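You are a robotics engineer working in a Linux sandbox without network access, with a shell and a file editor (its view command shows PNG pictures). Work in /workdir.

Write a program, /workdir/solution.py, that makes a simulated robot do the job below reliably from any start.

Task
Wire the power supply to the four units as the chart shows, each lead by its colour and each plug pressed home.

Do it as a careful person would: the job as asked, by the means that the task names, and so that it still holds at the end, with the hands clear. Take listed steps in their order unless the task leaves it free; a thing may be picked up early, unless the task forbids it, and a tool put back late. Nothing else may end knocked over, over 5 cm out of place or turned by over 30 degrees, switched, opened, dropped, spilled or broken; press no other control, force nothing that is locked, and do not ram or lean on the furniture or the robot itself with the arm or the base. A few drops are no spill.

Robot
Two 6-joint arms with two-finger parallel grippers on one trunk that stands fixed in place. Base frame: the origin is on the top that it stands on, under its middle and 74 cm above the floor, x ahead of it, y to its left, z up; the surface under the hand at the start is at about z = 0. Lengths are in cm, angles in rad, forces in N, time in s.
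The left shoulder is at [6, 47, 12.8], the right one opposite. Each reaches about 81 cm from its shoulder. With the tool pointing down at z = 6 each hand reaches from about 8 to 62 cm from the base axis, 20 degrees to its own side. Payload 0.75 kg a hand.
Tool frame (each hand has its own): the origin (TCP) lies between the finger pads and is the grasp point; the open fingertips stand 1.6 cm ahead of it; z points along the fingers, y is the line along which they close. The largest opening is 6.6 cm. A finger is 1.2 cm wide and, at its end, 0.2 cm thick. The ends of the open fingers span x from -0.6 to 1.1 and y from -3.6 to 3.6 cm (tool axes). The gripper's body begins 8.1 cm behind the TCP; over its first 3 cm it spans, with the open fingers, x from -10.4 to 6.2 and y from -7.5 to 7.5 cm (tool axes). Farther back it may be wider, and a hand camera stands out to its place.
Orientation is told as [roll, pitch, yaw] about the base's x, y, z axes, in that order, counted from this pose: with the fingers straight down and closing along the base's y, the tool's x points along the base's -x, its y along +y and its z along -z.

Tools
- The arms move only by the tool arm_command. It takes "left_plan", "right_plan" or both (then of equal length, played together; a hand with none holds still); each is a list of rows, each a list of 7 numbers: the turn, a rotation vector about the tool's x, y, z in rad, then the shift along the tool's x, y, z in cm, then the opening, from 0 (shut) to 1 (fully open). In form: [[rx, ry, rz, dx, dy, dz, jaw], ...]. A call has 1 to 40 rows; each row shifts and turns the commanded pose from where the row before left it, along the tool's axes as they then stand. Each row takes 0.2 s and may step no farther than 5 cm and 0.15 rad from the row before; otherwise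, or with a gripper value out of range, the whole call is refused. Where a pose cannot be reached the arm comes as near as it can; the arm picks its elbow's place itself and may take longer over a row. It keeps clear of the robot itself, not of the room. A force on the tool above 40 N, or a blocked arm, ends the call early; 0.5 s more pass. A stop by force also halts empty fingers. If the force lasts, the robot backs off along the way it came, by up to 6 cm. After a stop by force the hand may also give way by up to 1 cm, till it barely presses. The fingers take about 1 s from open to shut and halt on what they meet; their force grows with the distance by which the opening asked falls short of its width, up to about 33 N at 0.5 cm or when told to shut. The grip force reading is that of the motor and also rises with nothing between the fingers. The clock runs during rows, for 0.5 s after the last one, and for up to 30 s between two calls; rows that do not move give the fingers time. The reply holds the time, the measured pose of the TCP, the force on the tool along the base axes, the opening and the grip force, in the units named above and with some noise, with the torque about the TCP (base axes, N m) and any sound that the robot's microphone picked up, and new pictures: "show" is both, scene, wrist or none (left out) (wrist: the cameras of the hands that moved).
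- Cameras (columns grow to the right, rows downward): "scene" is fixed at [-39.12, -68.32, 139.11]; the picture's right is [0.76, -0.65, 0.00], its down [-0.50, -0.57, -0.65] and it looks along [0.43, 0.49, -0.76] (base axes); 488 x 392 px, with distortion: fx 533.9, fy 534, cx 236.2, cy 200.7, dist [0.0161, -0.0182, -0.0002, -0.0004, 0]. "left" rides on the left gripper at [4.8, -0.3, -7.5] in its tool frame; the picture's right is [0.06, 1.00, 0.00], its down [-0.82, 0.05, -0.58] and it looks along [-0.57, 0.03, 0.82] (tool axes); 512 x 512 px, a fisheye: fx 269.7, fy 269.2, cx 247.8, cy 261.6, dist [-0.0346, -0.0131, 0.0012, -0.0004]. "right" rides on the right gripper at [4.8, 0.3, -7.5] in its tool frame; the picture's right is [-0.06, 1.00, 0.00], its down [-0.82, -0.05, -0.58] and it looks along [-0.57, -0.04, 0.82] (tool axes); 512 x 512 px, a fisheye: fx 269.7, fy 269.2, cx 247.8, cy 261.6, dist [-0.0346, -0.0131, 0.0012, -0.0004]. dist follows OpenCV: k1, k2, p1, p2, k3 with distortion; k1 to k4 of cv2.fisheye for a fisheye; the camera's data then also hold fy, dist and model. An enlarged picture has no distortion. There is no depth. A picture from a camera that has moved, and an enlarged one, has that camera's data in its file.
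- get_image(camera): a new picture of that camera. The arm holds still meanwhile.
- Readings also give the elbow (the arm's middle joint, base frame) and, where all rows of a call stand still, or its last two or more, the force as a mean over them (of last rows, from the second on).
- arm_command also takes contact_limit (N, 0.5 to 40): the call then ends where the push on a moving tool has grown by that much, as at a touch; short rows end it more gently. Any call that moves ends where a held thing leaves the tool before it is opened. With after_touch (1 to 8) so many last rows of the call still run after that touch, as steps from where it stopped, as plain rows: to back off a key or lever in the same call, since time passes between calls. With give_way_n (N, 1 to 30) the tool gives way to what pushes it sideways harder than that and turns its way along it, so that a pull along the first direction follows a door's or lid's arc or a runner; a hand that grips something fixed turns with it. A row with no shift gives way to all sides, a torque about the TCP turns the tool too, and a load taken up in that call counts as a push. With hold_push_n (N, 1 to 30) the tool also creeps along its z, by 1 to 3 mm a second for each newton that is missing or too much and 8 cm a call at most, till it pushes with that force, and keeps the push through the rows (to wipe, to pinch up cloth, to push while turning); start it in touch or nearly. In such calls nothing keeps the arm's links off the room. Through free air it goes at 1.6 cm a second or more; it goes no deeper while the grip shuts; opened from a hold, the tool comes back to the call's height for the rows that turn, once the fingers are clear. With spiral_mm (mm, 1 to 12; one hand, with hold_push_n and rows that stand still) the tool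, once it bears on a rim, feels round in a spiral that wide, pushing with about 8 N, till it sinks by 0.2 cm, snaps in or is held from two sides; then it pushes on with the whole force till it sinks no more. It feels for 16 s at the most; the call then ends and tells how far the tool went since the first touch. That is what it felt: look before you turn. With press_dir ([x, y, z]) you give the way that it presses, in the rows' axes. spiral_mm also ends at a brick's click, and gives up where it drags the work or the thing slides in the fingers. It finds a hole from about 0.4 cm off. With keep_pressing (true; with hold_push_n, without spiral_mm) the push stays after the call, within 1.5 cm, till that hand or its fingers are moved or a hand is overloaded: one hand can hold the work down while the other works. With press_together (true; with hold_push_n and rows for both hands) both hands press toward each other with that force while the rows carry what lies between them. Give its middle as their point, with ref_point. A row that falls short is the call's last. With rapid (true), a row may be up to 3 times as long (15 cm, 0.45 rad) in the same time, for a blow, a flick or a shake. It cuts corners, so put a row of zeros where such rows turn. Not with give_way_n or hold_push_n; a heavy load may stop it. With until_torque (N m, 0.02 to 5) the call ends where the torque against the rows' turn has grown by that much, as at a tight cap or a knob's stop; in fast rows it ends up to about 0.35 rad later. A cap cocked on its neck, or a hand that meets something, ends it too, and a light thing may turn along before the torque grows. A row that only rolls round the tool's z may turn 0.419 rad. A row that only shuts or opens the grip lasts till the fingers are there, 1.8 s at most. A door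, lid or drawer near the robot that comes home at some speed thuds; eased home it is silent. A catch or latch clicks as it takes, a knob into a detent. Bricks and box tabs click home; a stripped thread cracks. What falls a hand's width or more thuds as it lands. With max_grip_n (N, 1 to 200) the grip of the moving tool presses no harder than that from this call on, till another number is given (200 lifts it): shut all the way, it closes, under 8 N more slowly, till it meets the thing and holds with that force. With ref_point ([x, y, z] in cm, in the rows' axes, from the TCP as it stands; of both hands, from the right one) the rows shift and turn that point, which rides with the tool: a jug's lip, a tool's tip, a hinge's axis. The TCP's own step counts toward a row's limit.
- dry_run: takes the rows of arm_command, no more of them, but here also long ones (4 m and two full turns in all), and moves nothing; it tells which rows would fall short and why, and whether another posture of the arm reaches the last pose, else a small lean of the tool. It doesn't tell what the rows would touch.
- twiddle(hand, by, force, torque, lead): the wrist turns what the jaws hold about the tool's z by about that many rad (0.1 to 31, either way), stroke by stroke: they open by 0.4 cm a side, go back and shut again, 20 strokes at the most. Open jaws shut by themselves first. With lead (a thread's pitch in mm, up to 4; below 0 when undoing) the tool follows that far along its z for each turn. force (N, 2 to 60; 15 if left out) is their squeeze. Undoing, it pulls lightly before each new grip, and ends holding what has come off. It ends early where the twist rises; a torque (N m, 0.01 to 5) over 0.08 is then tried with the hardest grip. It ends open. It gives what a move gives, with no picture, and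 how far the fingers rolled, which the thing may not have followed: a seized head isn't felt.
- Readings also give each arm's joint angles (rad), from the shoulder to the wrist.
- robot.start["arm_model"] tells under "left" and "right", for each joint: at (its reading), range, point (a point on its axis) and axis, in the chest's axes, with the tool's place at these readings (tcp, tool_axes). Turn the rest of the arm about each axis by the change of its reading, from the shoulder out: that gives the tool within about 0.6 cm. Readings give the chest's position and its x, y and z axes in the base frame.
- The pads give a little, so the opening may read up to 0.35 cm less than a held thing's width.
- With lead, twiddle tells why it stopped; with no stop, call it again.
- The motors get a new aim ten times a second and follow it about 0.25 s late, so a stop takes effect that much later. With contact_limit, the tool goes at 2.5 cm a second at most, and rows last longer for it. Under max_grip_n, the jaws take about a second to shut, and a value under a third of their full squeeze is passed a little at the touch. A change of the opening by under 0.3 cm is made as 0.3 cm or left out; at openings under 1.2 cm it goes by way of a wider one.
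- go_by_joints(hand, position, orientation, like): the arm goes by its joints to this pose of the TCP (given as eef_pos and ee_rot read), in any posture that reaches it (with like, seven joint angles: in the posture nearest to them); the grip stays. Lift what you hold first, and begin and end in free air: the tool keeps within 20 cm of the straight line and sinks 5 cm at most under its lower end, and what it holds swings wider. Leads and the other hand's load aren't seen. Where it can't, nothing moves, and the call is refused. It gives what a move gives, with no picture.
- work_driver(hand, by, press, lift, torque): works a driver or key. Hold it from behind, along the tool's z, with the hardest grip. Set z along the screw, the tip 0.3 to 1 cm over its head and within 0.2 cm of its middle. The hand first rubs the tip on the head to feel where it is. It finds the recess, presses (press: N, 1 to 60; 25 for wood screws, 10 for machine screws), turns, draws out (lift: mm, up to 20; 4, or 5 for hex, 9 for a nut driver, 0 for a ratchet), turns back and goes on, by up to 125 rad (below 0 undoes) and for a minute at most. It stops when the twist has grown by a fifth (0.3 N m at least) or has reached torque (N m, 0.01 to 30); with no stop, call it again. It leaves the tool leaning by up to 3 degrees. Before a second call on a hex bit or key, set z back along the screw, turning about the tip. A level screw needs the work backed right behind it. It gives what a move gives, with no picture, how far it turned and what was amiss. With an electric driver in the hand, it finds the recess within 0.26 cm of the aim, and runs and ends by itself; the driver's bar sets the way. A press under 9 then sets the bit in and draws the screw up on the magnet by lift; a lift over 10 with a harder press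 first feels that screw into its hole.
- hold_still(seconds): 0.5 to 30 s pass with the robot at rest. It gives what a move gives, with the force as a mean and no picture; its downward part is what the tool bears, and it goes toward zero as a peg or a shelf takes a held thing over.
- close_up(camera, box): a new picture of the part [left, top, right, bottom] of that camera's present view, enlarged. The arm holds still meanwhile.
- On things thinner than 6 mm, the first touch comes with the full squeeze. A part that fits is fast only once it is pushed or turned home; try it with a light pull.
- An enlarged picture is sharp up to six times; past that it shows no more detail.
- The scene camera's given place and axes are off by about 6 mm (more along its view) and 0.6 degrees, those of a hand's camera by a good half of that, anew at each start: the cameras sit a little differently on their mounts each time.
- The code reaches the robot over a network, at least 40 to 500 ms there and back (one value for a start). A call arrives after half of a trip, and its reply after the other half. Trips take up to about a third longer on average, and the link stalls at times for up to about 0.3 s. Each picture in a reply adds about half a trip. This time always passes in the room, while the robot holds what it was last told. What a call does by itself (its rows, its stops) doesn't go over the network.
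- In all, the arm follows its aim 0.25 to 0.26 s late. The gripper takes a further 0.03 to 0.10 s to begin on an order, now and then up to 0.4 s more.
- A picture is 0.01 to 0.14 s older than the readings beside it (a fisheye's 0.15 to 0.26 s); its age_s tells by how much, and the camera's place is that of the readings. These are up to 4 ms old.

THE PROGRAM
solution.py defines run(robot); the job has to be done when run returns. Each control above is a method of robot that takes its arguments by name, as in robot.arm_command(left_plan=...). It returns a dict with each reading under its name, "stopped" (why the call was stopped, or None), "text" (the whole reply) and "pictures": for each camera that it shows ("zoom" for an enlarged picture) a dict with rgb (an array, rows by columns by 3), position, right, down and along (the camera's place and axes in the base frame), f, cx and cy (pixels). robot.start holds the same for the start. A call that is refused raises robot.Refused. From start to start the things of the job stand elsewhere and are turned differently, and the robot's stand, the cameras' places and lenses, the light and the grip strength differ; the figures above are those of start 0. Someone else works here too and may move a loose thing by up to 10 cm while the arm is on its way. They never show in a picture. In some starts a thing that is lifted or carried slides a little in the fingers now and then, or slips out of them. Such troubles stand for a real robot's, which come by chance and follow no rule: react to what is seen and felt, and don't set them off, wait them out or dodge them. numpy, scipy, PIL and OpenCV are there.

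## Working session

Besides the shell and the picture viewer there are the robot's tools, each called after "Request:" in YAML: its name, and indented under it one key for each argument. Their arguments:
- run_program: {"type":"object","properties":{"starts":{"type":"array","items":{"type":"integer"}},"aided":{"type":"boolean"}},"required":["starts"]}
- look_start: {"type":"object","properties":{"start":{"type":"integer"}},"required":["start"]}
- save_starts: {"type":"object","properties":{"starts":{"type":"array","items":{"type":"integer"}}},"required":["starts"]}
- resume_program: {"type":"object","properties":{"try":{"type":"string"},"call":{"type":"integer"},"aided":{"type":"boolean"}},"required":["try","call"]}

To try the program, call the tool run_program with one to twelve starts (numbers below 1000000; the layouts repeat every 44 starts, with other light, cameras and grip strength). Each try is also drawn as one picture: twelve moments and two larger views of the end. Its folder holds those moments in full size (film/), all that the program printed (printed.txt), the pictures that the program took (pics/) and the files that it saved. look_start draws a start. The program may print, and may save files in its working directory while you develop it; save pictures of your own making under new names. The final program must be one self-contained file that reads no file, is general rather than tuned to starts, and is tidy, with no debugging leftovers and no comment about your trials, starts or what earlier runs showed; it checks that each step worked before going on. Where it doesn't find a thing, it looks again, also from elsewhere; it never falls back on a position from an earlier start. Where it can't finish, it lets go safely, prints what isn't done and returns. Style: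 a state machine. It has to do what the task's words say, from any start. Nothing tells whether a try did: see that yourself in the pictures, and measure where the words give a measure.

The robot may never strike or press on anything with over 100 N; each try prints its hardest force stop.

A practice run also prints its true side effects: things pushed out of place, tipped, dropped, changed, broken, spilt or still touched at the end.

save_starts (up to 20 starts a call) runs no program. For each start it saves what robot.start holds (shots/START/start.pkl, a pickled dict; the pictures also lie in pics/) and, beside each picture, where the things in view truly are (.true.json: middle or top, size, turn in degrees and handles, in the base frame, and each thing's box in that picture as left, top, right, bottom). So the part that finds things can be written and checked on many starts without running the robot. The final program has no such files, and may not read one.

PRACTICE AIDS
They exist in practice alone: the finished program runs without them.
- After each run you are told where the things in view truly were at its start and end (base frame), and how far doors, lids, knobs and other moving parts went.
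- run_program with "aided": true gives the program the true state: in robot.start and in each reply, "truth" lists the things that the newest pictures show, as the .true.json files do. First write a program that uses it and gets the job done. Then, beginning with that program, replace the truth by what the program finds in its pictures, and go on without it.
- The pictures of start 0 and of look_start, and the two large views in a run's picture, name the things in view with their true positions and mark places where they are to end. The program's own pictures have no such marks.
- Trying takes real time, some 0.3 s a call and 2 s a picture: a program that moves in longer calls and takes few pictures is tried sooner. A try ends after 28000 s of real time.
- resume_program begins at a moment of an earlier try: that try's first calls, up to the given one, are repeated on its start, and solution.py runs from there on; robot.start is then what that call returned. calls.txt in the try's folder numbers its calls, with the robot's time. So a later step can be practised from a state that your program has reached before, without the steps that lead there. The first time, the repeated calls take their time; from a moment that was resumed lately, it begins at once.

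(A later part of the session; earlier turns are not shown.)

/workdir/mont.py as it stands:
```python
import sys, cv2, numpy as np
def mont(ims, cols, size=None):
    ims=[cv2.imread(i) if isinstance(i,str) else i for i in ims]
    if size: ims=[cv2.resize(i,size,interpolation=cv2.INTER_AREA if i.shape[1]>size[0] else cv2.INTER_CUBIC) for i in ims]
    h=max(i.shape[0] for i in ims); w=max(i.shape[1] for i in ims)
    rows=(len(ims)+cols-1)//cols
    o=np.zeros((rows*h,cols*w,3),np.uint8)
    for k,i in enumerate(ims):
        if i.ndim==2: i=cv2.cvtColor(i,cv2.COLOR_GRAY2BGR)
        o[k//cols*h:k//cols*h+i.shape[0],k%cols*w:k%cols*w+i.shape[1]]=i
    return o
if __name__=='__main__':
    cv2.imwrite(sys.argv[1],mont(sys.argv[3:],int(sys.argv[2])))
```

View /workdir/tmp/a.png

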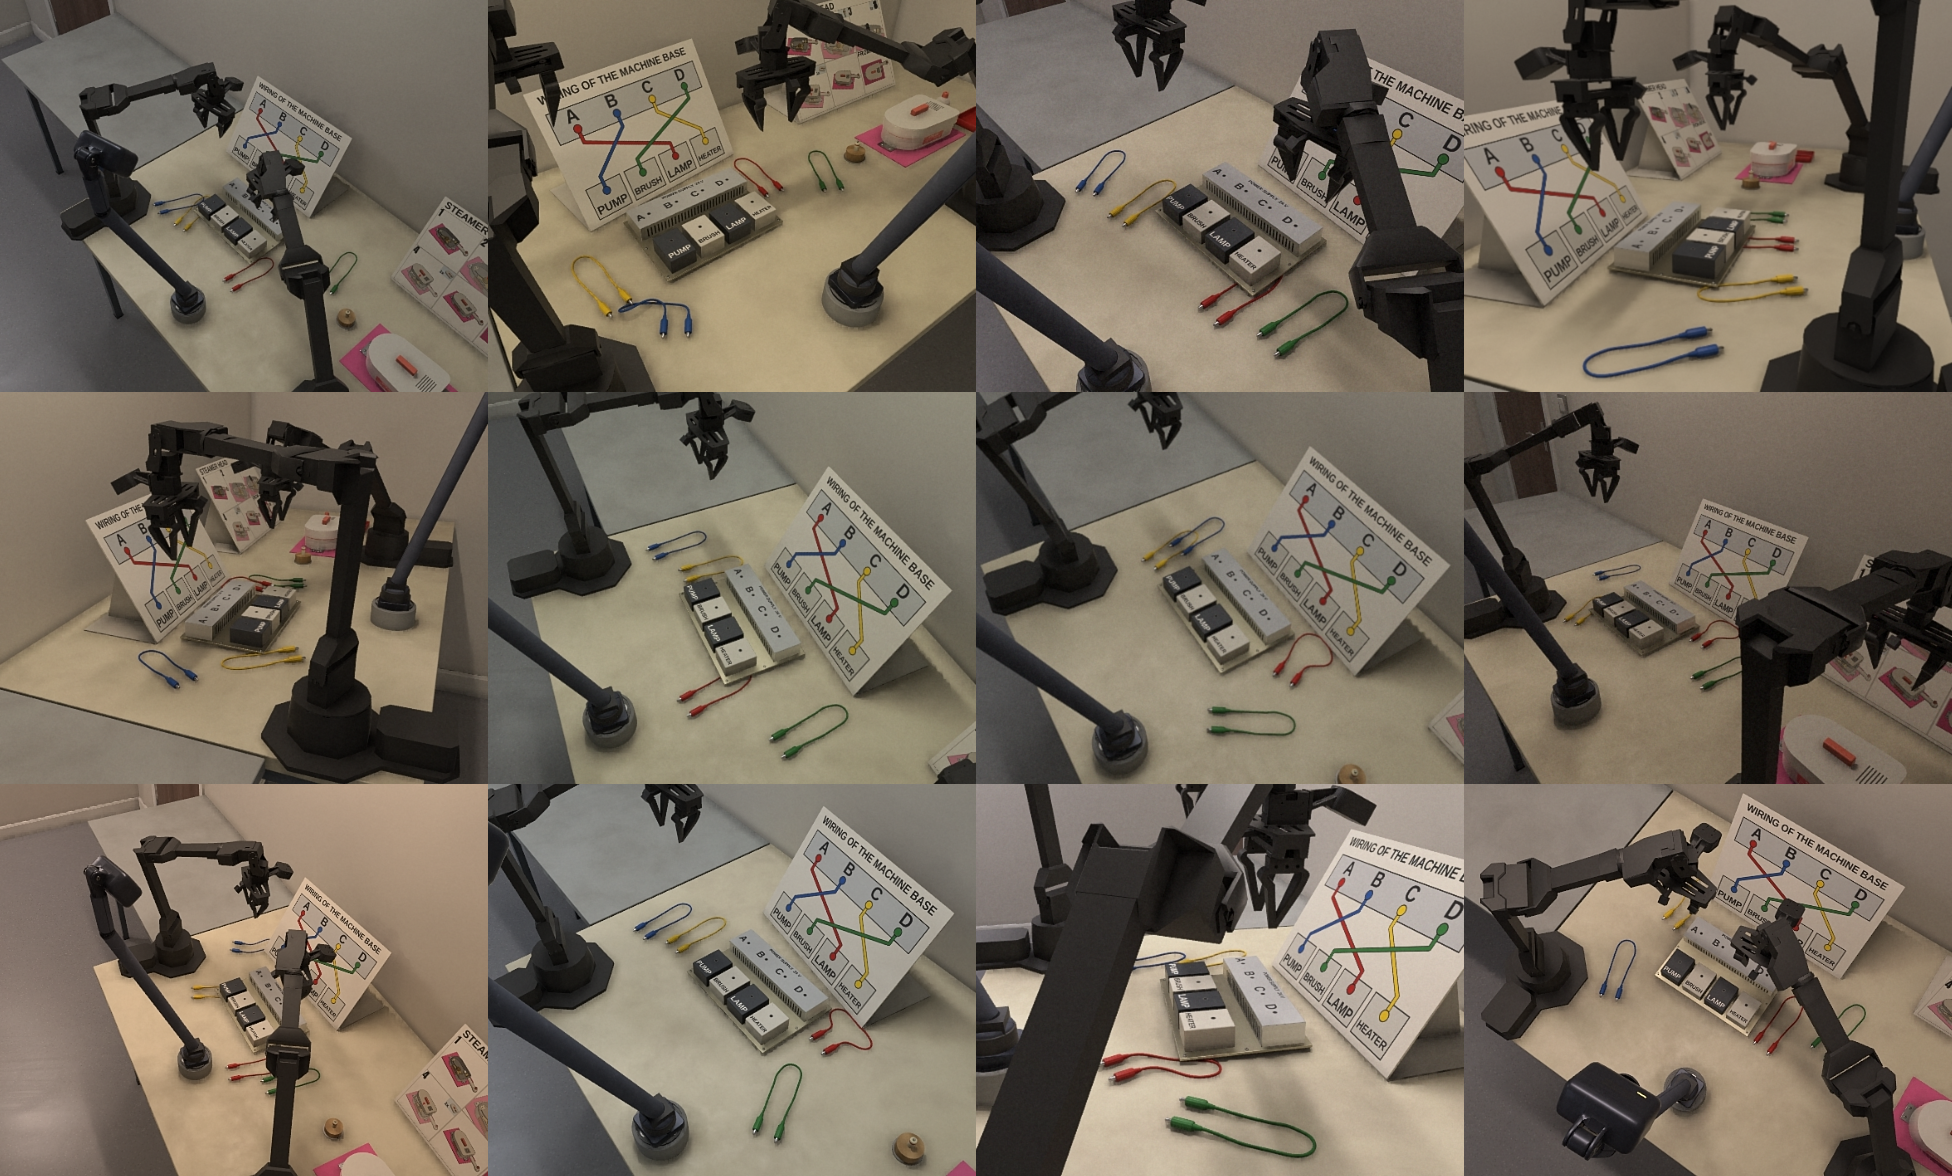

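View /workdir/tmp/b.png

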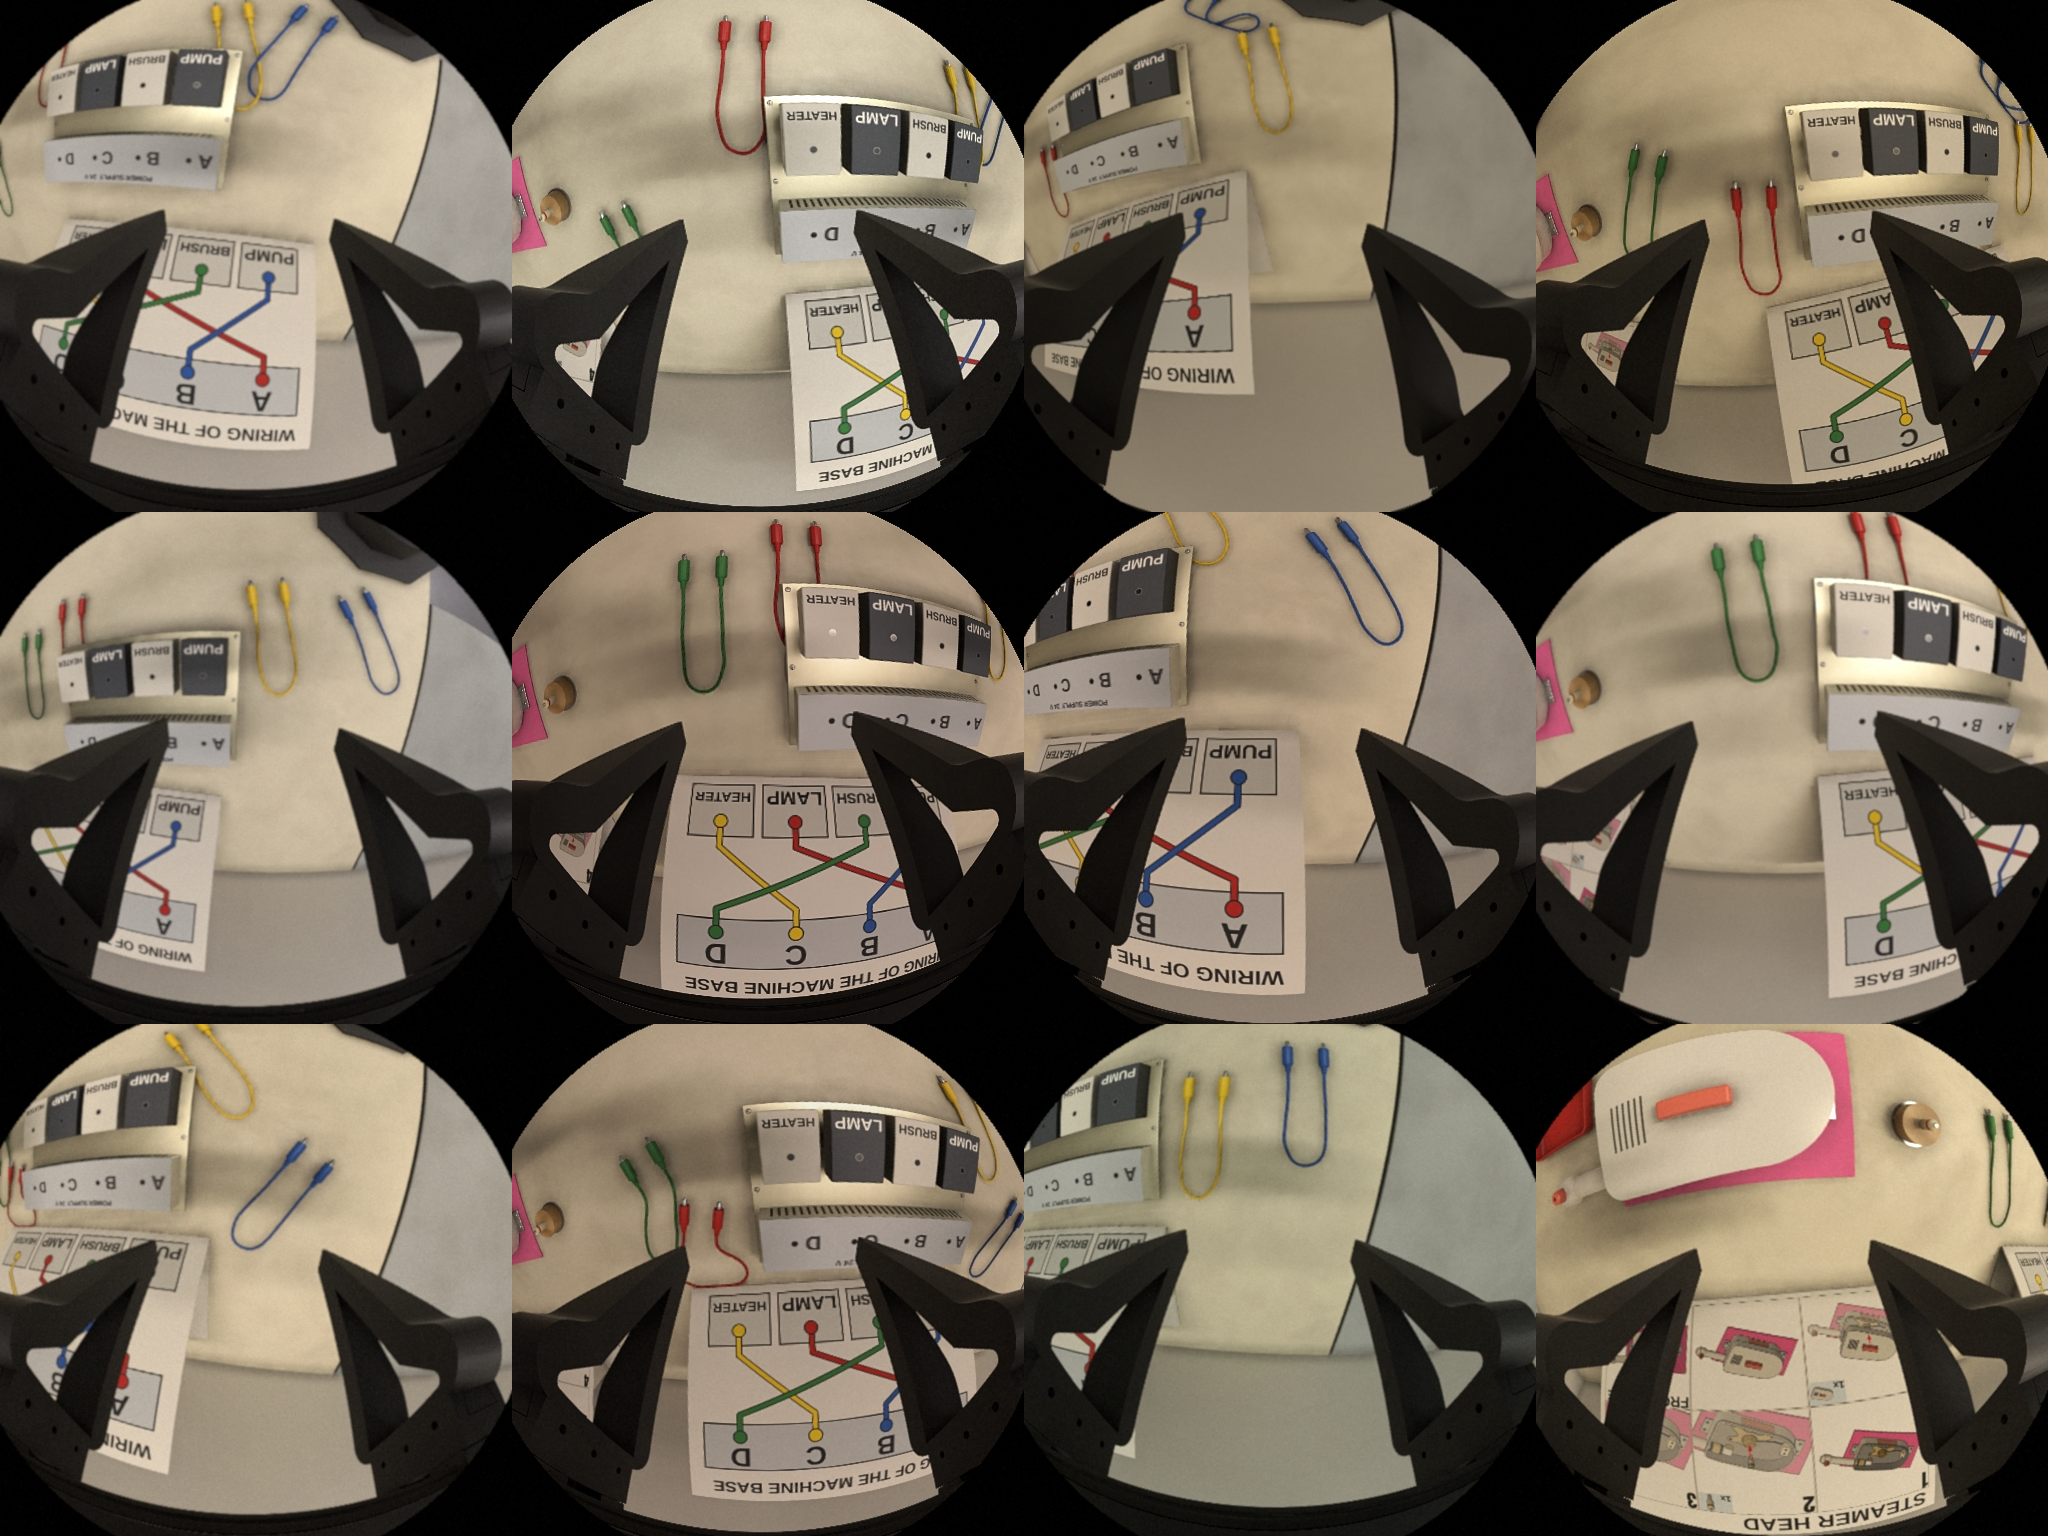

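```bash
cd /workdir; cat > truth.py <<'E'
import json,pickle,glob,numpy as np
def things(s):
    out={}
    for c in ('scene','left','right'):
        for t in json.load(open(f'shots/{s}/pics/000_{c}.true.json'))['things']:
            out[(t['name'],tuple(t['centre']))]=t
    return list(out.values())
if __name__=='__main__':
    import sys
    for s in map(int,sys.argv[1:]):
        T=things(s); st=pickle.load(open(f'shots/{s}/start.pkl','rb'))
        print(s, 'L',st['left_eef_pos'],'R',st['right_eef_pos'], 'sh',st['arm_model']['left']['point'][1],st['arm_model']['right']['point'][1],st['chest position'])
        print('   ',' | '.join(f"{t['name'].split()[0][:5]} {t['centre']} {t['yaw']}" for t in T if t['name'] in('machine base','wiring chart','probe holder')), [t['name'] for t in T if 'plug' not in t['name'] and 'lead' not in t['name']][4:])
        print('   ',' | '.join(f"{t['name'][0]} {t['centre'][0]},{t['centre'][1]},{t['centre'][2]} {t['yaw']:.0f} {t['tilt']}" for t in T if 'plug' in t['name']))
E
python3 truth.py $(seq 0 19)
```

```text
0 L [35.19, 30.75, 27.98] R [28.91, -0.92, 22.72] sh [6.0, 47.0, 0.0] [6.0, -47.0, 0.0] [0.01, -0.01, 12.78]
    machi [32.8, 13.7, 2.3] -90.0 | wirin [59.2, 21.9, 13.3] -89.0 | probe [31.6, -31.8, 1.2] -90.0 []
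    r 15.3,0.2,0.7 83 90 | r 14.7,-4.0,0.7 83 90 | b 15.9,37.9,0.7 68 90 | b 15.3,33.8,0.7 67 89 | y 16.4,27.5,0.6 105 90 | y 17.3,23.6,0.6 103 90 | g 35.4,-18.9,0.7 102 90 | g 36.3,-23.0,0.7 102 90
1 L [34.0, 41.14, 32.02] R [28.9, -0.88, 22.77] sh [6.0, 47.0, 0.0] [6.0, -47.0, 0.0] [0.0, -0.0, 12.8]
    machi [31.2, 13.8, 2.3] -84.0 | wirin [55.0, 17.6, 13.3] -76.0 | probe [34.4, -31.6, 1.2] -84.0 []
    r 33.7,-3.2,0.7 90 90 | r 33.7,-7.4,0.7 90 90 | b 11.5,31.3,0.7 63 90 | b 9.6,27.6,0.7 63 90 | y 19.9,39.0,0.7 103 90 | y 20.9,34.9,0.7 103 90 | g 28.5,-16.6,0.7 67 90 | g 26.9,-20.4,0.7 67 90
2 L [31.06, 28.0, 29.42] R [35.11, -3.94, 22.69] sh [6.0, 47.0, 0.0] [6.0, -47.0, 0.0] [-0.0, -0.0, 12.79]
    machi [36.9, 12.3, 2.3] -92.0 | wirin [61.5, 1.6, 13.3] -97.0 | probe [33.9, -33.1, 1.2] -92.0 []
    r 20.5,2.8,0.7 86 90 | r 20.2,-1.4,0.7 86 90 | b 21.0,44.4,0.7 121 90 | b 23.2,40.8,0.7 121 90 | y 21.8,32.3,0.7 100 90 | y 22.5,28.2,0.7 100 90 | g 23.8,-7.6,0.7 83 90 | g 23.3,-11.8,0.7 82 90
3 L [40.77, 35.84, 22.83] R [35.03, -4.57, 22.67] sh [6.0, 47.0, 0.0] [6.0, -47.0, 0.0] [0.01, -0.01, 12.81]
    machi [37.1, 12.5, 2.3] -90.0 | wirin [60.5, 19.7, 13.3] -87.0 | probe [35.3, -33.0, 1.2] -90.0 []
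    r 19.4,7.8,0.7 96 90 | r 19.8,3.6,0.7 96 90 | b 24.0,43.0,0.7 127 90 | b 26.5,39.7,0.7 127 90 | y 15.7,24.1,0.7 119 90 | y 17.8,20.5,0.7 119 90 | g 23.6,-6.9,0.7 94 90 | g 23.8,-11.1,0.7 94 90
4 L [37.73, 34.44, 25.36] R [28.89, -0.94, 22.75] sh [6.0, 47.0, 0.0] [6.0, -47.0, 0.0] [-0.0, 0.0, 12.79]
    machi [32.9, 11.1, 2.3] -92.0 | wirin [56.0, 6.9, 13.3] -92.0 | probe [29.6, -34.3, 1.2] -92.0 []
    r 35.5,-7.6,0.7 74 90 | r 34.3,-11.6,0.7 74 90 | b 36.7,41.7,0.7 59 90 | b 34.5,38.2,0.7 59 90 | y 17.0,25.6,0.7 123 90 | y 19.3,22.1,0.7 123 90 | g 25.8,-13.2,0.7 106 90 | g 27.0,-17.2,0.7 106 90
5 L [37.67, 41.38, 25.62] R [39.53, -47.1, 20.28] sh [6.0, 47.0, 0.0] [6.0, -47.0, 0.0] [-0.01, 0.01, 12.79]
    probe [33.0, -31.9, 1.2] -89.0 []
    r 16.0,0.1,0.7 100 90 | r 16.7,-4.0,0.7 99 90 | b 23.3,46.5,0.7 98 90 | b 23.9,42.3,0.7 98 90 | y 28.8,35.5,0.7 89 90 | y 28.7,31.3,0.7 89 90 | g 29.8,-15.2,0.7 98 90 | g 30.3,-19.4,0.7 98 90
6 L [31.38, 47.2, 31.4] R [39.52, -46.88, 20.29] sh [6.0, 47.0, 0.0] [6.0, -47.0, 0.0] [-0.01, -0.01, 12.81]
    probe [34.6, -25.4, 1.2] -86.0 []
    r 35.9,0.7,0.7 115 90 | r 37.6,-3.1,0.7 115 90 | b 32.8,44.7,0.7 105 88 | b 34.1,40.7,0.6 109 90 | y 24.6,43.4,0.7 110 90 | y 26.1,39.4,0.7 110 90 | g 20.0,-1.8,0.7 59 90 | g 17.9,-5.4,0.7 59 90
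7 L [27.03, 32.0, 34.89] R [39.54, -47.07, 20.3] sh [6.0, 47.0, 0.0] [6.0, -47.0, 0.0] [0.0, 0.01, 12.79]
    probe [29.1, -25.4, 1.2] -89.0 []
    r 35.5,3.0,0.7 97 90 | r 36.0,-1.1,0.7 97 90 | b 32.8,53.7,0.7 83 90 | b 32.3,49.6,0.7 83 90 | y 13.0,33.7,0.7 114 90 | y 14.7,29.9,0.7 114 90 | g 26.6,-9.1,0.7 85 90 | g 26.2,-13.2,0.7 85 90
8 L [28.6, 30.59, 28.91] R [28.89, -0.58, 22.71] sh [6.0, 47.0, 0.0] [6.0, -47.0, 0.0] [-0.02, -0.0, 12.79]
    machi [25.7, 13.4, 2.3] -84.0 | wirin [50.2, 20.5, 13.3] -78.0 | probe [29.2, -32.0, 1.2] -84.0 []
    r 10.2,-4.1,0.7 84 90 | r 9.8,-8.2,0.7 84 90 | b 29.3,45.6,0.7 59 90 | b 27.1,42.1,0.7 59 90 | y 9.2,29.4,0.7 75 90 | y 8.2,25.3,0.7 75 90 | g 18.4,-11.6,0.7 88 90 | g 18.3,-15.8,0.7 88 90
9 L [32.72, 36.42, 33.48] R [39.54, -46.91, 20.38] sh [6.0, 47.0, 0.0] [6.0, -47.0, 0.0] [-0.01, -0.02, 12.79]
    probe [32.0, -31.1, 1.2] -94.0 []
    r 37.9,-3.4,0.7 81 90 | r 37.2,-7.5,0.7 81 90 | b 28.0,49.1,0.7 94 90 | b 28.3,44.9,0.7 94 90 | y 31.5,39.9,0.7 90 90 | y 31.5,35.7,0.7 90 90 | g 14.8,-10.2,0.7 117 90 | g 16.7,-13.9,0.7 117 90
10 L [31.17, 27.89, 29.36] R [35.11, -3.45, 22.97] sh [6.0, 47.0, 0.0] [6.0, -47.0, 0.0] [-0.0, 0.02, 12.8]
    machi [33.9, 13.8, 2.3] -90.0 | wirin [58.4, 11.7, 13.3] -86.0 | probe [32.1, -31.7, 1.2] -90.0 []
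    r 14.8,1.7,0.7 110 90 | r 16.2,-2.3,0.7 110 90 | b 16.4,38.2,0.7 113 90 | b 18.0,34.4,0.7 113 90 | y 29.9,35.7,0.7 120 90 | y 32.0,32.0,0.7 120 90 | g 24.7,-10.3,0.7 58 90 | g 22.4,-13.8,0.7 58 90
11 L [29.28, 19.88, 30.8] R [28.77, -1.85, 22.71] sh [6.0, 47.0, 0.0] [6.0, -47.0, 0.0] [-0.01, 0.02, 12.82]
    machi [29.4, 8.3, 2.3] -92.0 | wirin [55.3, 3.1, 13.3] -92.0 | probe [26.7, -37.1, 1.2] -92.0 []
    r 20.7,-8.0,0.7 84 90 | r 20.2,-12.2,0.7 84 90 | b 9.9,31.6,0.7 108 90 | b 11.1,27.6,0.7 108 90 | y 36.2,29.4,0.7 77 90 | y 35.2,25.3,0.7 77 90 | g 27.4,-20.6,0.7 78 90 | g 26.5,-24.7,0.7 78 90
12 L [38.7, 38.28, 26.71] R [28.82, -1.09, 22.77] sh [6.0, 47.0, 0.0] [6.0, -47.0, 0.0] [0.01, 0.01, 12.79]
    machi [30.0, 14.6, 2.3] -90.0 | wirin [52.6, 4.1, 13.3] -92.0 | probe [28.3, -30.9, 1.2] -90.0 []
    r 14.5,0.2,0.7 74 90 | r 13.3,-3.9,0.7 74 90 | b 35.7,47.8,0.7 80 90 | b 35.0,43.7,0.7 80 90 | y 22.3,37.9,0.7 103 90 | y 23.2,33.9,0.7 103 90 | g 32.8,-14.4,0.7 78 90 | g 31.9,-18.5,0.7 78 90
13 L [40.77, 28.71, 22.9] R [28.17, -6.14, 25.56] sh [6.0, 47.0, 0.0] [6.0, -47.0, 0.0] [0.0, 0.01, 12.8]
    machi [38.7, 7.4, 2.3] -96.0 | wirin [62.5, -1.1, 13.3] -100.0 | probe [32.4, -37.6, 1.2] -96.0 []
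    r 32.6,-9.6,0.7 116 90 | r 34.4,-13.4,0.7 116 90 | b 42.8,36.2,0.7 106 90 | b 43.9,32.1,0.7 106 90 | y 32.3,33.0,0.7 51 90 | y 29.7,29.7,0.7 51 90 | g 30.8,-21.4,0.7 70 90 | g 29.3,-25.3,0.7 70 90
14 L [34.91, 22.94, 25.18] R [28.27, -6.05, 27.88] sh [6.0, 47.0, 0.0] [6.0, -47.0, 0.0] [-0.01, -0.0, 12.81]
    machi [33.8, 9.7, 2.3] -96.0 | wirin [60.5, -0.1, 13.3] -94.0 | probe [27.8, -35.4, 1.2] -96.0 []
    r 18.3,-4.8,0.7 94 90 | r 18.7,-9.0,0.7 94 90 | b 40.3,44.0,0.7 78 90 | b 39.4,39.9,0.7 78 90 | y 17.6,21.3,0.7 62 90 | y 15.7,17.6,0.7 62 90 | g 11.7,-9.2,0.7 90 90 | g 11.8,-13.3,0.7 90 90
15 L [35.47, 33.74, 28.59] R [34.63, -6.49, 22.66] sh [6.0, 47.0, 0.0] [6.0, -47.0, 0.0] [-0.01, -0.0, 12.78]
    machi [34.9, 10.4, 2.3] -95.0 | wirin [59.6, 0.1, 13.3] -95.0 | probe [29.7, -34.8, 1.2] -95.0 []
    r 31.6,-8.4,0.7 53 90 | r 29.0,-11.8,0.7 53 90 | b 37.4,43.8,0.7 110 90 | b 38.8,39.9,0.7 110 90 | y 32.9,32.7,0.7 81 90 | y 32.2,28.6,0.7 81 90 | g 18.6,-12.8,0.7 90 90 | g 18.6,-16.9,0.7 90 90
16 L [31.07, 27.94, 30.56] R [34.9, -5.49, 22.74] sh [6.0, 47.0, 0.0] [6.0, -47.0, 0.0] [0.02, -0.0, 12.79]
    machi [38.5, 11.0, 2.3] -96.0 | wirin [61.0, -5.4, 13.3] -97.0 | probe [32.1, -34.0, 1.2] -96.0 []
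    r 36.7,-9.5,0.7 71 90 | r 35.4,-13.5,0.7 71 90 | b 32.2,42.6,0.7 74 90 | b 31.0,38.7,0.7 73 90 | y 38.6,28.5,0.6 -63 90 | y 40.2,27.2,0.7 -38 95 | g 42.9,-14.7,0.7 60 90 | g 40.8,-18.3,0.7 60 90
17 L [28.99, 30.23, 31.18] R [28.84, -1.34, 22.72] sh [6.0, 47.0, 0.0] [6.0, -47.0, 0.0] [-0.02, -0.01, 12.8]
    machi [34.0, 12.7, 2.3] -91.0 | wirin [58.4, 4.4, 13.3] -81.0 | probe [31.9, -32.7, 1.2] -91.0 []
    r 18.1,4.8,0.7 90 90 | r 18.1,0.6,0.7 90 90 | b 21.8,45.0,0.7 115 90 | b 23.6,41.2,0.7 115 90 | y 16.4,23.1,0.7 93 90 | y 16.6,19.0,0.7 93 90 | g 20.6,-11.4,0.7 59 90 | g 18.5,-15.0,0.7 59 90
18 L [31.52, 27.53, 30.41] R [28.85, -0.89, 22.71] sh [6.0, 47.0, 0.0] [6.0, -47.0, 0.0] [-0.0, 0.01, 12.8]
    machi [27.4, 11.8, 2.3] -88.0 | wirin [53.6, 5.3, 13.3] -84.0 | probe [27.3, -33.7, 1.2] -88.0 []
    r 29.3,-8.2,0.7 110 90 | r 30.7,-12.1,0.7 110 90 | b 26.6,36.3,0.7 104 90 | b 27.7,32.3,0.7 104 90 | y 12.1,31.1,0.7 87 90 | y 11.9,26.9,0.7 87 90 | g 12.0,-7.6,0.7 125 90 | g 14.5,-11.0,0.7 125 90
19 L [39.56, 42.32, 29.1] R [35.03, -4.07, 22.66] sh [6.0, 47.0, 0.0] [6.0, -47.0, 0.0] [0.0, 0.01, 12.82]
    machi [36.8, 13.5, 2.3] -88.0 | wirin [62.8, 8.9, 13.3] -92.0 | probe [37.2, -32.0, 1.2] -88.0 []
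    r 19.6,7.6,0.7 66 90 | r 17.9,3.7,0.7 66 90 | b 20.2,42.6,0.7 63 90 | b 18.3,38.9,0.7 63 90 | y 16.4,24.8,0.7 95 90 | y 16.8,20.7,0.7 95 90 | g 32.1,-13.8,0.7 80 90 | g 31.4,-17.9,0.7 80 90
```

Request:
look_start:
  start: 1

```text
t: 0.0
left_eef_pos: [34.0, 41.14, 32.02]
left_ee_rot: [0.002, 0.014, -0.001]
left_contact_force: [-0.2, 0.7, 0.0]
left_moment: [0.01, -0.08, 0.0]
left_opening: 6.6
left_gripper_force: 0.1
left_joint angles: [0.206, -0.192, 0.0, 1.473, 0.0, 1.876, 0.204]
left_elbow: [6.08, 47.03, 43.41]
right_eef_pos: [28.9, -0.88, 22.77]
right_ee_rot: [-0.014, 0.007, 0.003]
right_contact_force: [-0.6, -2.0, -0.8]
right_moment: [0.04, 0.0, 0.01]
right_opening: 6.6
right_gripper_force: 0.0
right_joint angles: [1.11, 0.696, 0.0, 0.506, 0.0, 1.955, 1.107]
right_elbow: [16.61, -25.69, 32.0]
chest position: [0.0, -0.0, 12.8]
chest axes: [[1.0, -0.0001, 0.0], [0.0001, 1.0, 0.0], [0.0, 0.0, 1.0]]
pictures: runs/002_start1/pics/000_scene.png, runs/002_start1/pics/000_right.png, runs/002_start1/pics/000_left.png
```

View /workdir/runs/002_start1/pics/000_scene.png

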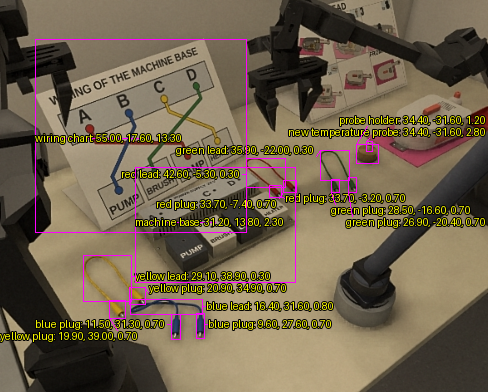

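```bash
cd /workdir; python3 -c "
import json
for c in ('scene','left'):
  print([ (t['name']) for t in json.load(open(f'shots/5/pics/000_{c}.true.json'))['things']])
"
mkdir -p dev; cat > dev/lib0.py <<'E'
import numpy as np, cv2, pickle, time
from scipy.spatial.transform import Rotation as Rot
np.set_printoptions(precision=3, suppress=True, linewidth=160)
R0=np.diag([-1.,1.,-1.])
def rot_of(rpy): return Rot.from_euler('xyz',rpy).as_matrix()@R0
def rpy_of(R): return Rot.from_matrix(R@R0).as_euler('xyz')
def tool(yaw,pitch): return rot_of([0,np.radians(pitch),np.radians(yaw)])
LOG=[]
class Bot:
    def __init__(s,robot):
        s.r=robot; s.last=robot.start; s.cmd={}; s.jaw={}
        for h in('left','right'):
            s.cmd[h]=s.pose(h); s.jaw[h]=1.0
    def pose(s,h): return np.array(s.last[h+'_eef_pos'],float),rot_of(s.last[h+'_ee_rot'])
    def keep(s,tag,rep):
        LOG.append((tag,rep)); 
        if 'left_eef_pos' in rep: s.last=rep
        return rep
    def rows(s,h,p,R,jaw=None,step=3.,turn=.12,rest=0):
        p0,Q=s.cmd[h]; jaw=s.jaw[h] if jaw is None else jaw
        rv=Rot.from_matrix(Q.T@R).as_rotvec(); d=np.array(p,float)-p0
        n=max(1,int(np.ceil(max(np.linalg.norm(d)/step,np.linalg.norm(rv)/turn))))
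        out=[]
        for i in range(n):
            out.append([*map(float,rv/n),*map(float,Q.T@d/n),jaw]); Q=Q@Rot.from_rotvec(rv/n).as_matrix()
        return out+[[0,0,0,0,0,0,jaw]]*rest
    def go(s,h,p,R=None,jaw=None,step=3.,turn=.12,rest=0,tag='go',**kw):
        R=s.cmd[h][1] if R is None else R
        rows=s.rows(h,p,R,jaw,step,turn,rest)
        for i in range(0,len(rows),40):
            rep=s.keep(tag,s.r.arm_command(**{h+'_plan':rows[i:i+40]},**kw))
        s.cmd[h]=(np.array(p,float),R); s.jaw[h]=rows[-1][6]
        q,Q=s.pose(h)
        print(f"{tag} {h} t={rep['t']} to {np.array(p)} err {q-p} rot {np.degrees(Rot.from_matrix(Q@R.T).as_rotvec())} F {rep[h+'_contact_force']} open {rep[h+'_opening']} stop {rep['stopped']}")
        return rep
    def img(s,c,tag='img'): return s.keep(tag,s.r.get_image(camera=c))
    def zoom(s,c,box,tag='zoom'): return s.keep(tag,s.r.close_up(camera=c,box=[int(b) for b in box]))
    def save(s): pickle.dump(LOG,open('log.pkl','wb'))
def project(pic,P):
    d=np.atleast_2d(P)-pic['position']; c=np.stack([d@pic['right'],d@pic['down'],d@pic['along']],-1)
    k=pic.get('dist'); m=pic.get('model')
    if m=='fisheye':
        r=np.hypot(c[:,0],c[:,1])+1e-12; th=np.arctan2(r,c[:,2]); t2=th*th
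        td=th*(1+t2*(k[0]+t2*(k[1]+t2*(k[2]+t2*k[3])))); xy=c[:,:2]*(td/r)[:,None]
    else:
        xy=c[:,:2]/c[:,2:]
        if m=='radial':
            r2=(xy**2).sum(1,keepdims=True); xy=xy*(1+k[0]*r2+k[1]*r2*r2)
    return xy*[pic['f'],pic.get('fy',pic['f'])]+[pic['cx'],pic['cy']]
E
cat > dev/e1.py <<'E'
def run(robot):
    b=Bot(robot)
    print(robot.start.keys())
    print([t['name'] for t in robot.start['truth']] if isinstance(robot.start['truth'],list) else robot.start['truth'])
    t0=time.time()
    sc=robot.start['pictures']['scene']
    for h in('left','right'):
        u,v=project(sc,b.pose(h)[0]+[0,0,8])[0]
        r=b.zoom('scene',[u-60,v-60,u+60,v+60]); print(r['text']); print({k:v for k,v in r['pictures']['zoom'].items() if k!='rgb'},r['pictures']['zoom']['rgb'].shape)
    b.go('right',[30,-20,25])
    r=b.go('left',[32,14,14],tool(0,0),rest=2,show='wrist'); print(r['text']); print(r.keys())
    b.go('left',[32,14,14],rest=5)
    r=b.zoom('left',[130,20,370,260]); print(r['text']); print({k:v for k,v in r['pictures']['zoom'].items() if k!='rgb'},r['pictures']['zoom']['rgb'].shape)
    r=b.go('left',[36,14,20],tool(0,33),rest=2,show='both')
    r=b.zoom('left',[100,0,400,300])
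    r=b.go('left',[26,14,9],tool(0,-45),rest=2,show='both')
    r=b.zoom('left',[150,60,350,260])
    r=b.go('left',[26,14,20],tool(0,0),rest=2)
    r=b.go('left',[20,36,20],tool(0,0),rest=2)
    r=b.go('left',[15.6,36,4],tool(-20,30),rest=2,show='both')
    pic=r['pictures']['left']
    for P in ([15.9,37.9,.65],[15.3,33.8,.65]):
        u,v=project(pic,P)[0]; b.zoom('left',[u-70,v-70,u+70,v+70])
    r=b.go('left',[15.6,36,12],tool(-20,30),jaw=0,rest=6,show='both')
    print('wall',time.time()-t0)
    b.save()
E
cat dev/lib0.py dev/e1.py > solution.py
```

```text
['red lead', 'red plug', 'red plug', 'blue lead', 'blue plug', 'blue plug', 'yellow lead', 'yellow plug', 'yellow plug', 'green lead', 'green plug', 'green plug', 'head cover', 'new temperature probe', 'probe holder', 'steamer head leaflet']
['red lead', 'red plug', 'red plug', 'blue lead', 'blue plug', 'blue plug', 'yellow lead', 'yellow plug', 'yellow plug', 'green lead', 'green plug', 'green plug', 'head cover', 'new temperature probe', 'probe holder', 'steamer head leaflet']
```

Request:
run_program:
  starts: [0]
  aided: true

```text
start 0: the program ran to its end; ended at 22 s after 16 calls; force stops 0; side effects: none; picture: runs/003_start0/film.png
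truly, at the start (base frame, cm): red lead middle [23.8, -3.0, 0.3]; red plug middle [15.3, 0.2, 0.7], turned 83.0 degrees; red plug middle [14.7, -4.0, 0.7], turned 83.0 degrees; blue lead middle [23.9, 32.6, 0.4]; blue plug middle [15.9, 37.9, 0.7], turned 68.0 degrees; blue plug middle [15.3, 33.8, 0.7], turned 67.0 degrees; yellow lead middle [25.4, 27.7, 0.4]; yellow plug middle [16.4, 27.5, 0.6], turned 105.0 degrees; yellow plug middle [17.3, 23.6, 0.6], turned 103.0 degrees; green lead middle [44.6, -19.1, 0.3]; green plug middle [35.4, -18.9, 0.7], turned 102.0 degrees; green plug middle [36.3, -23.0, 0.7], turned 102.0 degrees; machine base middle [32.8, 13.7, 2.3], turned -90.0 degrees; wiring chart middle [59.2, 21.9, 13.3], turned -89.0 degrees; new temperature probe middle [31.6, -31.8, 2.8], turned -90.0 degrees; probe holder middle [31.6, -31.8, 1.2], turned -90.0 degrees
truly, at the end (base frame, cm): red lead middle [23.8, -3.0, 0.3]; red plug middle [15.3, 0.2, 0.7], turned 83.0 degrees; red plug middle [14.7, -4.0, 0.7], turned 83.0 degrees; blue lead middle [23.9, 32.6, 0.4]; blue plug middle [15.9, 37.9, 0.7], turned 68.0 degrees; blue plug middle [15.3, 33.8, 0.7], turned 67.0 degrees; yellow lead middle [25.4, 27.7, 0.4]; yellow plug middle [16.4, 27.5, 0.6], turned 105.0 degrees; yellow plug middle [17.3, 23.6, 0.6], turned 103.0 degrees; green lead middle [44.6, -19.1, 0.3]; green plug middle [35.4, -18.9, 0.7], turned 102.0 degrees; green plug middle [36.3, -23.0, 0.7], turned 102.0 degrees; new temperature probe middle [31.6, -31.8, 2.8], turned -90.0 degrees; probe holder middle [31.6, -31.8, 1.2], turned -90.0 degrees; machine base middle [32.8, 13.7, 2.3], turned -90.0 degrees; head cover middle [29.8, -52.0, 6.7], turned -90.0 degrees
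  0.172 -0.001] F [-7.4, 8.6, -2.4] open 6.59 stop None
t: 4.7
left_eef_pos: [31.96, 14.01, 13.97]
left_ee_rot: [0.012, 0.003, 0.0]
left_contact_force: [-7.4, 8.6, -2.4]
left_mean force: [-6.94, 8.46, -2.06]
left_moment: [0.21, 0.26, -0.01]
left_opening: 6.59
left_gripper_force: 0.0
left_joint angles: [0.906, 0.241, 0.0, 1.55, -0.003, 1.363, 0.906]
left_elbow: [13.99, 36.8, 40.5]
right_eef_pos: [29.95, -19.97, 24.53]
right_ee_rot: [-0.016, 0.016, 0.002]
right_contact_force: [9.5, 10.2, 4.8]
right_mean force: [8.64, 9.93, 5.29]
right_moment: [-0.26, 0.05, -0.02]
right_opening: 6.59
right_gripper_force: 0.1
right_joint angles: [0.845, 0.023, 0.0, 1.487, 0.002, 1.655, 0.843]
right_elbow: [10.41, -42.1, 42.68]
left joints allow a turn about the tool's z of: [3.84, -2.094]
chest position: [0.01, -0.01, 12.78]
chest axes: [[1.0, 0.0, 0.0], [0.0, 1.0, 0.0], [0.0, 0.0, 1.0]]
dict_keys(['stopped', 'text', 't', 'left_eef_pos', 'left_ee_rot', 'left_contact_force', 'left_mean force', 'left_moment', 'left_opening', 'left_gripper_force', 'left_joint angles', 'left_elbow', 'right_eef_pos', 'right_ee_rot', 'right_contact_force', 'right_mean force', 'right_moment', 'right_opening', 'right_gripper_force', 'right_joint angles', 'right_elbow', "left joints allow a turn about the tool's z of", 'chest position', 'chest axes', 'truth', 'pictures'])
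go left t=6.5 to [32 14 14] err [-0.04  0.01 -0.03] rot [ 0.688  0.172 -0.001] F [-5.9, 7.7, -1.7] open 6.59 stop None
1.19 times; it has an f, cx and cy of its own
{'position': array([27.14, 13.63, 21.61]), 'right': array([-0.059,  0.998,  0.013]), 'down': array([0.82 , 0.041, 0.571]), 'along': array([ 0.57 ,  0.045, -0.821]), 'f': 319.8, 'cx': 249.4, 'cy': 513.7, 'age_s': 0.211} (512, 512, 3)
go left t=8.6 to [36 14 20] err [ 0.1  -0.11 -0.09] rot [ 0.241 -0.513 -0.04 ] F [-16.5, 13.0, -6.2] open 6.59 stop None
go left t=12.1 to [26 14  9] err [ 0.18 -0.23  0.27] rot [-0.362 -0.38   0.15 ] F [1.3, -1.1, 4.1] open 6.59 stop None
go left t=14.7 to [26 14 20] err [-0.13  0.1  -0.25] rot [ 0.172 -0.401  0.001] F [-5.6, 9.8, -6.1] open 6.59 stop None
go left t=17.2 to [20 36 20] err [ 0.36 -0.09  0.16] rot [-0.401 -0.573 -0.002] F [4.3, -4.4, 3.7] open 6.59 stop None
go left t=19.4 to [15.6 36.   4. ] err [ 0.51 -0.08  0.32] rot [-0.172 -0.767  0.119] F [2.2, -0.9, 5.0] open 6.59 stop None
go left t=22.0 to [15.6 36.  12. ] err [ 0.04  0.2  -0.2 ] rot [ 0.199  0.257 -0.168] F [-1.7, -0.2, -7.7] open 0.0 stop None
wall 30.011881589889526
```

```bash
cd /workdir/runs/003_start0; ls . pics; head -c 2500 printed.txt; cat calls.txt | cut -c1-200; cd pics; python3 /workdir/mont.py /workdir/tmp/a.png 4 $(ls *.png | grep -v 000_ | head -16)
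```

```text
.:
calls.txt
film
film.png
log.pkl
pics
printed.txt
solution.py

pics:
000_left.json
000_left.png
000_right.json
000_right.png
000_scene.json
000_scene.png
001_zoom.json
001_zoom.png
002_zoom.json
002_zoom.png
004_left.json
004_left.png
007_zoom.json
007_zoom.png
008_left.json
008_left.png
008_scene.json
008_scene.png
009_zoom.json
009_zoom.png
010_left.json
010_left.png
010_scene.json
010_scene.png
011_zoom.json
011_zoom.png
015_left.json
015_left.png
015_scene.json
015_scene.png
016_zoom.json
016_zoom.png
017_zoom.json
017_zoom.png
018_left.json
018_left.png
018_scene.json
018_scene.png
dict_keys(['stopped', 'text', 't', 'left_eef_pos', 'left_ee_rot', 'left_contact_force', 'left_moment', 'left_opening', 'left_gripper_force', 'left_joint angles', 'left_elbow', 'right_eef_pos', 'right_ee_rot', 'right_contact_force', 'right_moment', 'right_opening', 'right_gripper_force', 'right_joint angles', 'right_elbow', 'chest position', 'chest axes', 'truth', 'pictures', 'arm_model'])
['red lead', 'red plug', 'red plug', 'blue lead', 'blue plug', 'blue plug', 'yellow lead', 'yellow plug', 'yellow plug', 'green lead', 'green plug', 'green plug', 'machine base', 'wiring chart', 'new temperature probe', 'probe holder']
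3.27 times; it has an f, cx and cy of its own
{'position': array([-39.12, -68.32, 139.11]), 'right': array([ 0.757, -0.654,  0.   ]), 'down': array([-0.497, -0.575, -0.65 ]), 'along': array([ 0.425,  0.492, -0.76 ]), 'f': 1744.8, 'cx': 339.2, 'cy': 491.8, 'age_s': 0.076} (392, 488, 3)
3.27 times; it has an f, cx and cy of its own
{'position': array([-39.12, -68.32, 139.11]), 'right': array([ 0.757, -0.654,  0.   ]), 'down': array([-0.497, -0.575, -0.65 ]), 'along': array([ 0.425,  0.492, -0.76 ]), 'f': 1743.6, 'cx': 156.4, 'cy': 220.9, 'age_s': 0.109} (392, 488, 3)
go right t=2.2 to [ 30 -20  25] err [-0.01  0.06 -0.4 ] rot [-0.001  0.286 -0.229] F [7.9, 9.8, 4.5] open 6.59 stop None
go left t=4.7 to [32 14 14] err [-0.04  0.01 -0.03] rot [ 0.688  0.172 -0.001] F [-7.4, 8.6, -2.4] open 6.59 stop None
t: 4.7
left_eef_pos: [31.96, 14.01, 13.97]
left_ee_rot: [0.012, 0.003, 0.0]
left_contact_force: [-7.4, 8.6, -2.4]
left_mean force: [-6.94, 8.46, -2.06]
left_moment: [0.21, 0.26, -0.01]
left_opening: 6.59
left_gripper_force: 0.0
left_joint angles: [0.906, 0.241, 0.0, 1.55, -0.003, 1.363, 0.906]
left_elbow: [13.99, 36.8, 40.5]
right_eef_pos: [29.95, -19.97, 24.53]
right_ee_rot: [-0.016, 0.016, 0.002]
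right_contact_force: [9.5, 10.2, 4.8]
right_mean force: [8.64, 9.93, 5.29]
right_moment: [-0.26, 0.05, -0.02]
right_opening: 6.59
right_gripper_force: 0.1
right_joint angles: [0.845, 0.023, 0.0, 1.487, 0.002, 1.655, 0.843]
right_elbow: [10.41, -42.1, 42.68]
left joints allow a turn about the tool's z of: [3.84, -2.094]
chest position: [0.01, -0.01, 12.78]
chest axes: [[1.0, 0.0, 0.0], [0.0, 1.0, 0.0], [0.0, 0.0, 1.0]]
dict_keys(['stopped', 'text', 't', 'left_eef_pos', 'left_ee_rot', 'left_contact_force', 'left_mean force', 'left_moment', 'left_opening', 'left_gripper_force', 'left_joint angles', 'left_elbow', 'right_eef_pos', 'right_ee_rot', 'right_c1 0.1 s close_up
2 0.2 s close_up
3 2.2 s arm_command
4 4.7 s arm_command
5 6.5 s arm_command
6 6.6 s close_up
7 8.6 s arm_command
8 8.7 s close_up
9 12.1 s arm_command
10 12.3 s close_up
11 14.7 s arm_command
12 17.2 s arm_command
13 19.4 s arm_command
14 19.5 s close_up
15 19.6 s close_up
16 22.0 s arm_command
```

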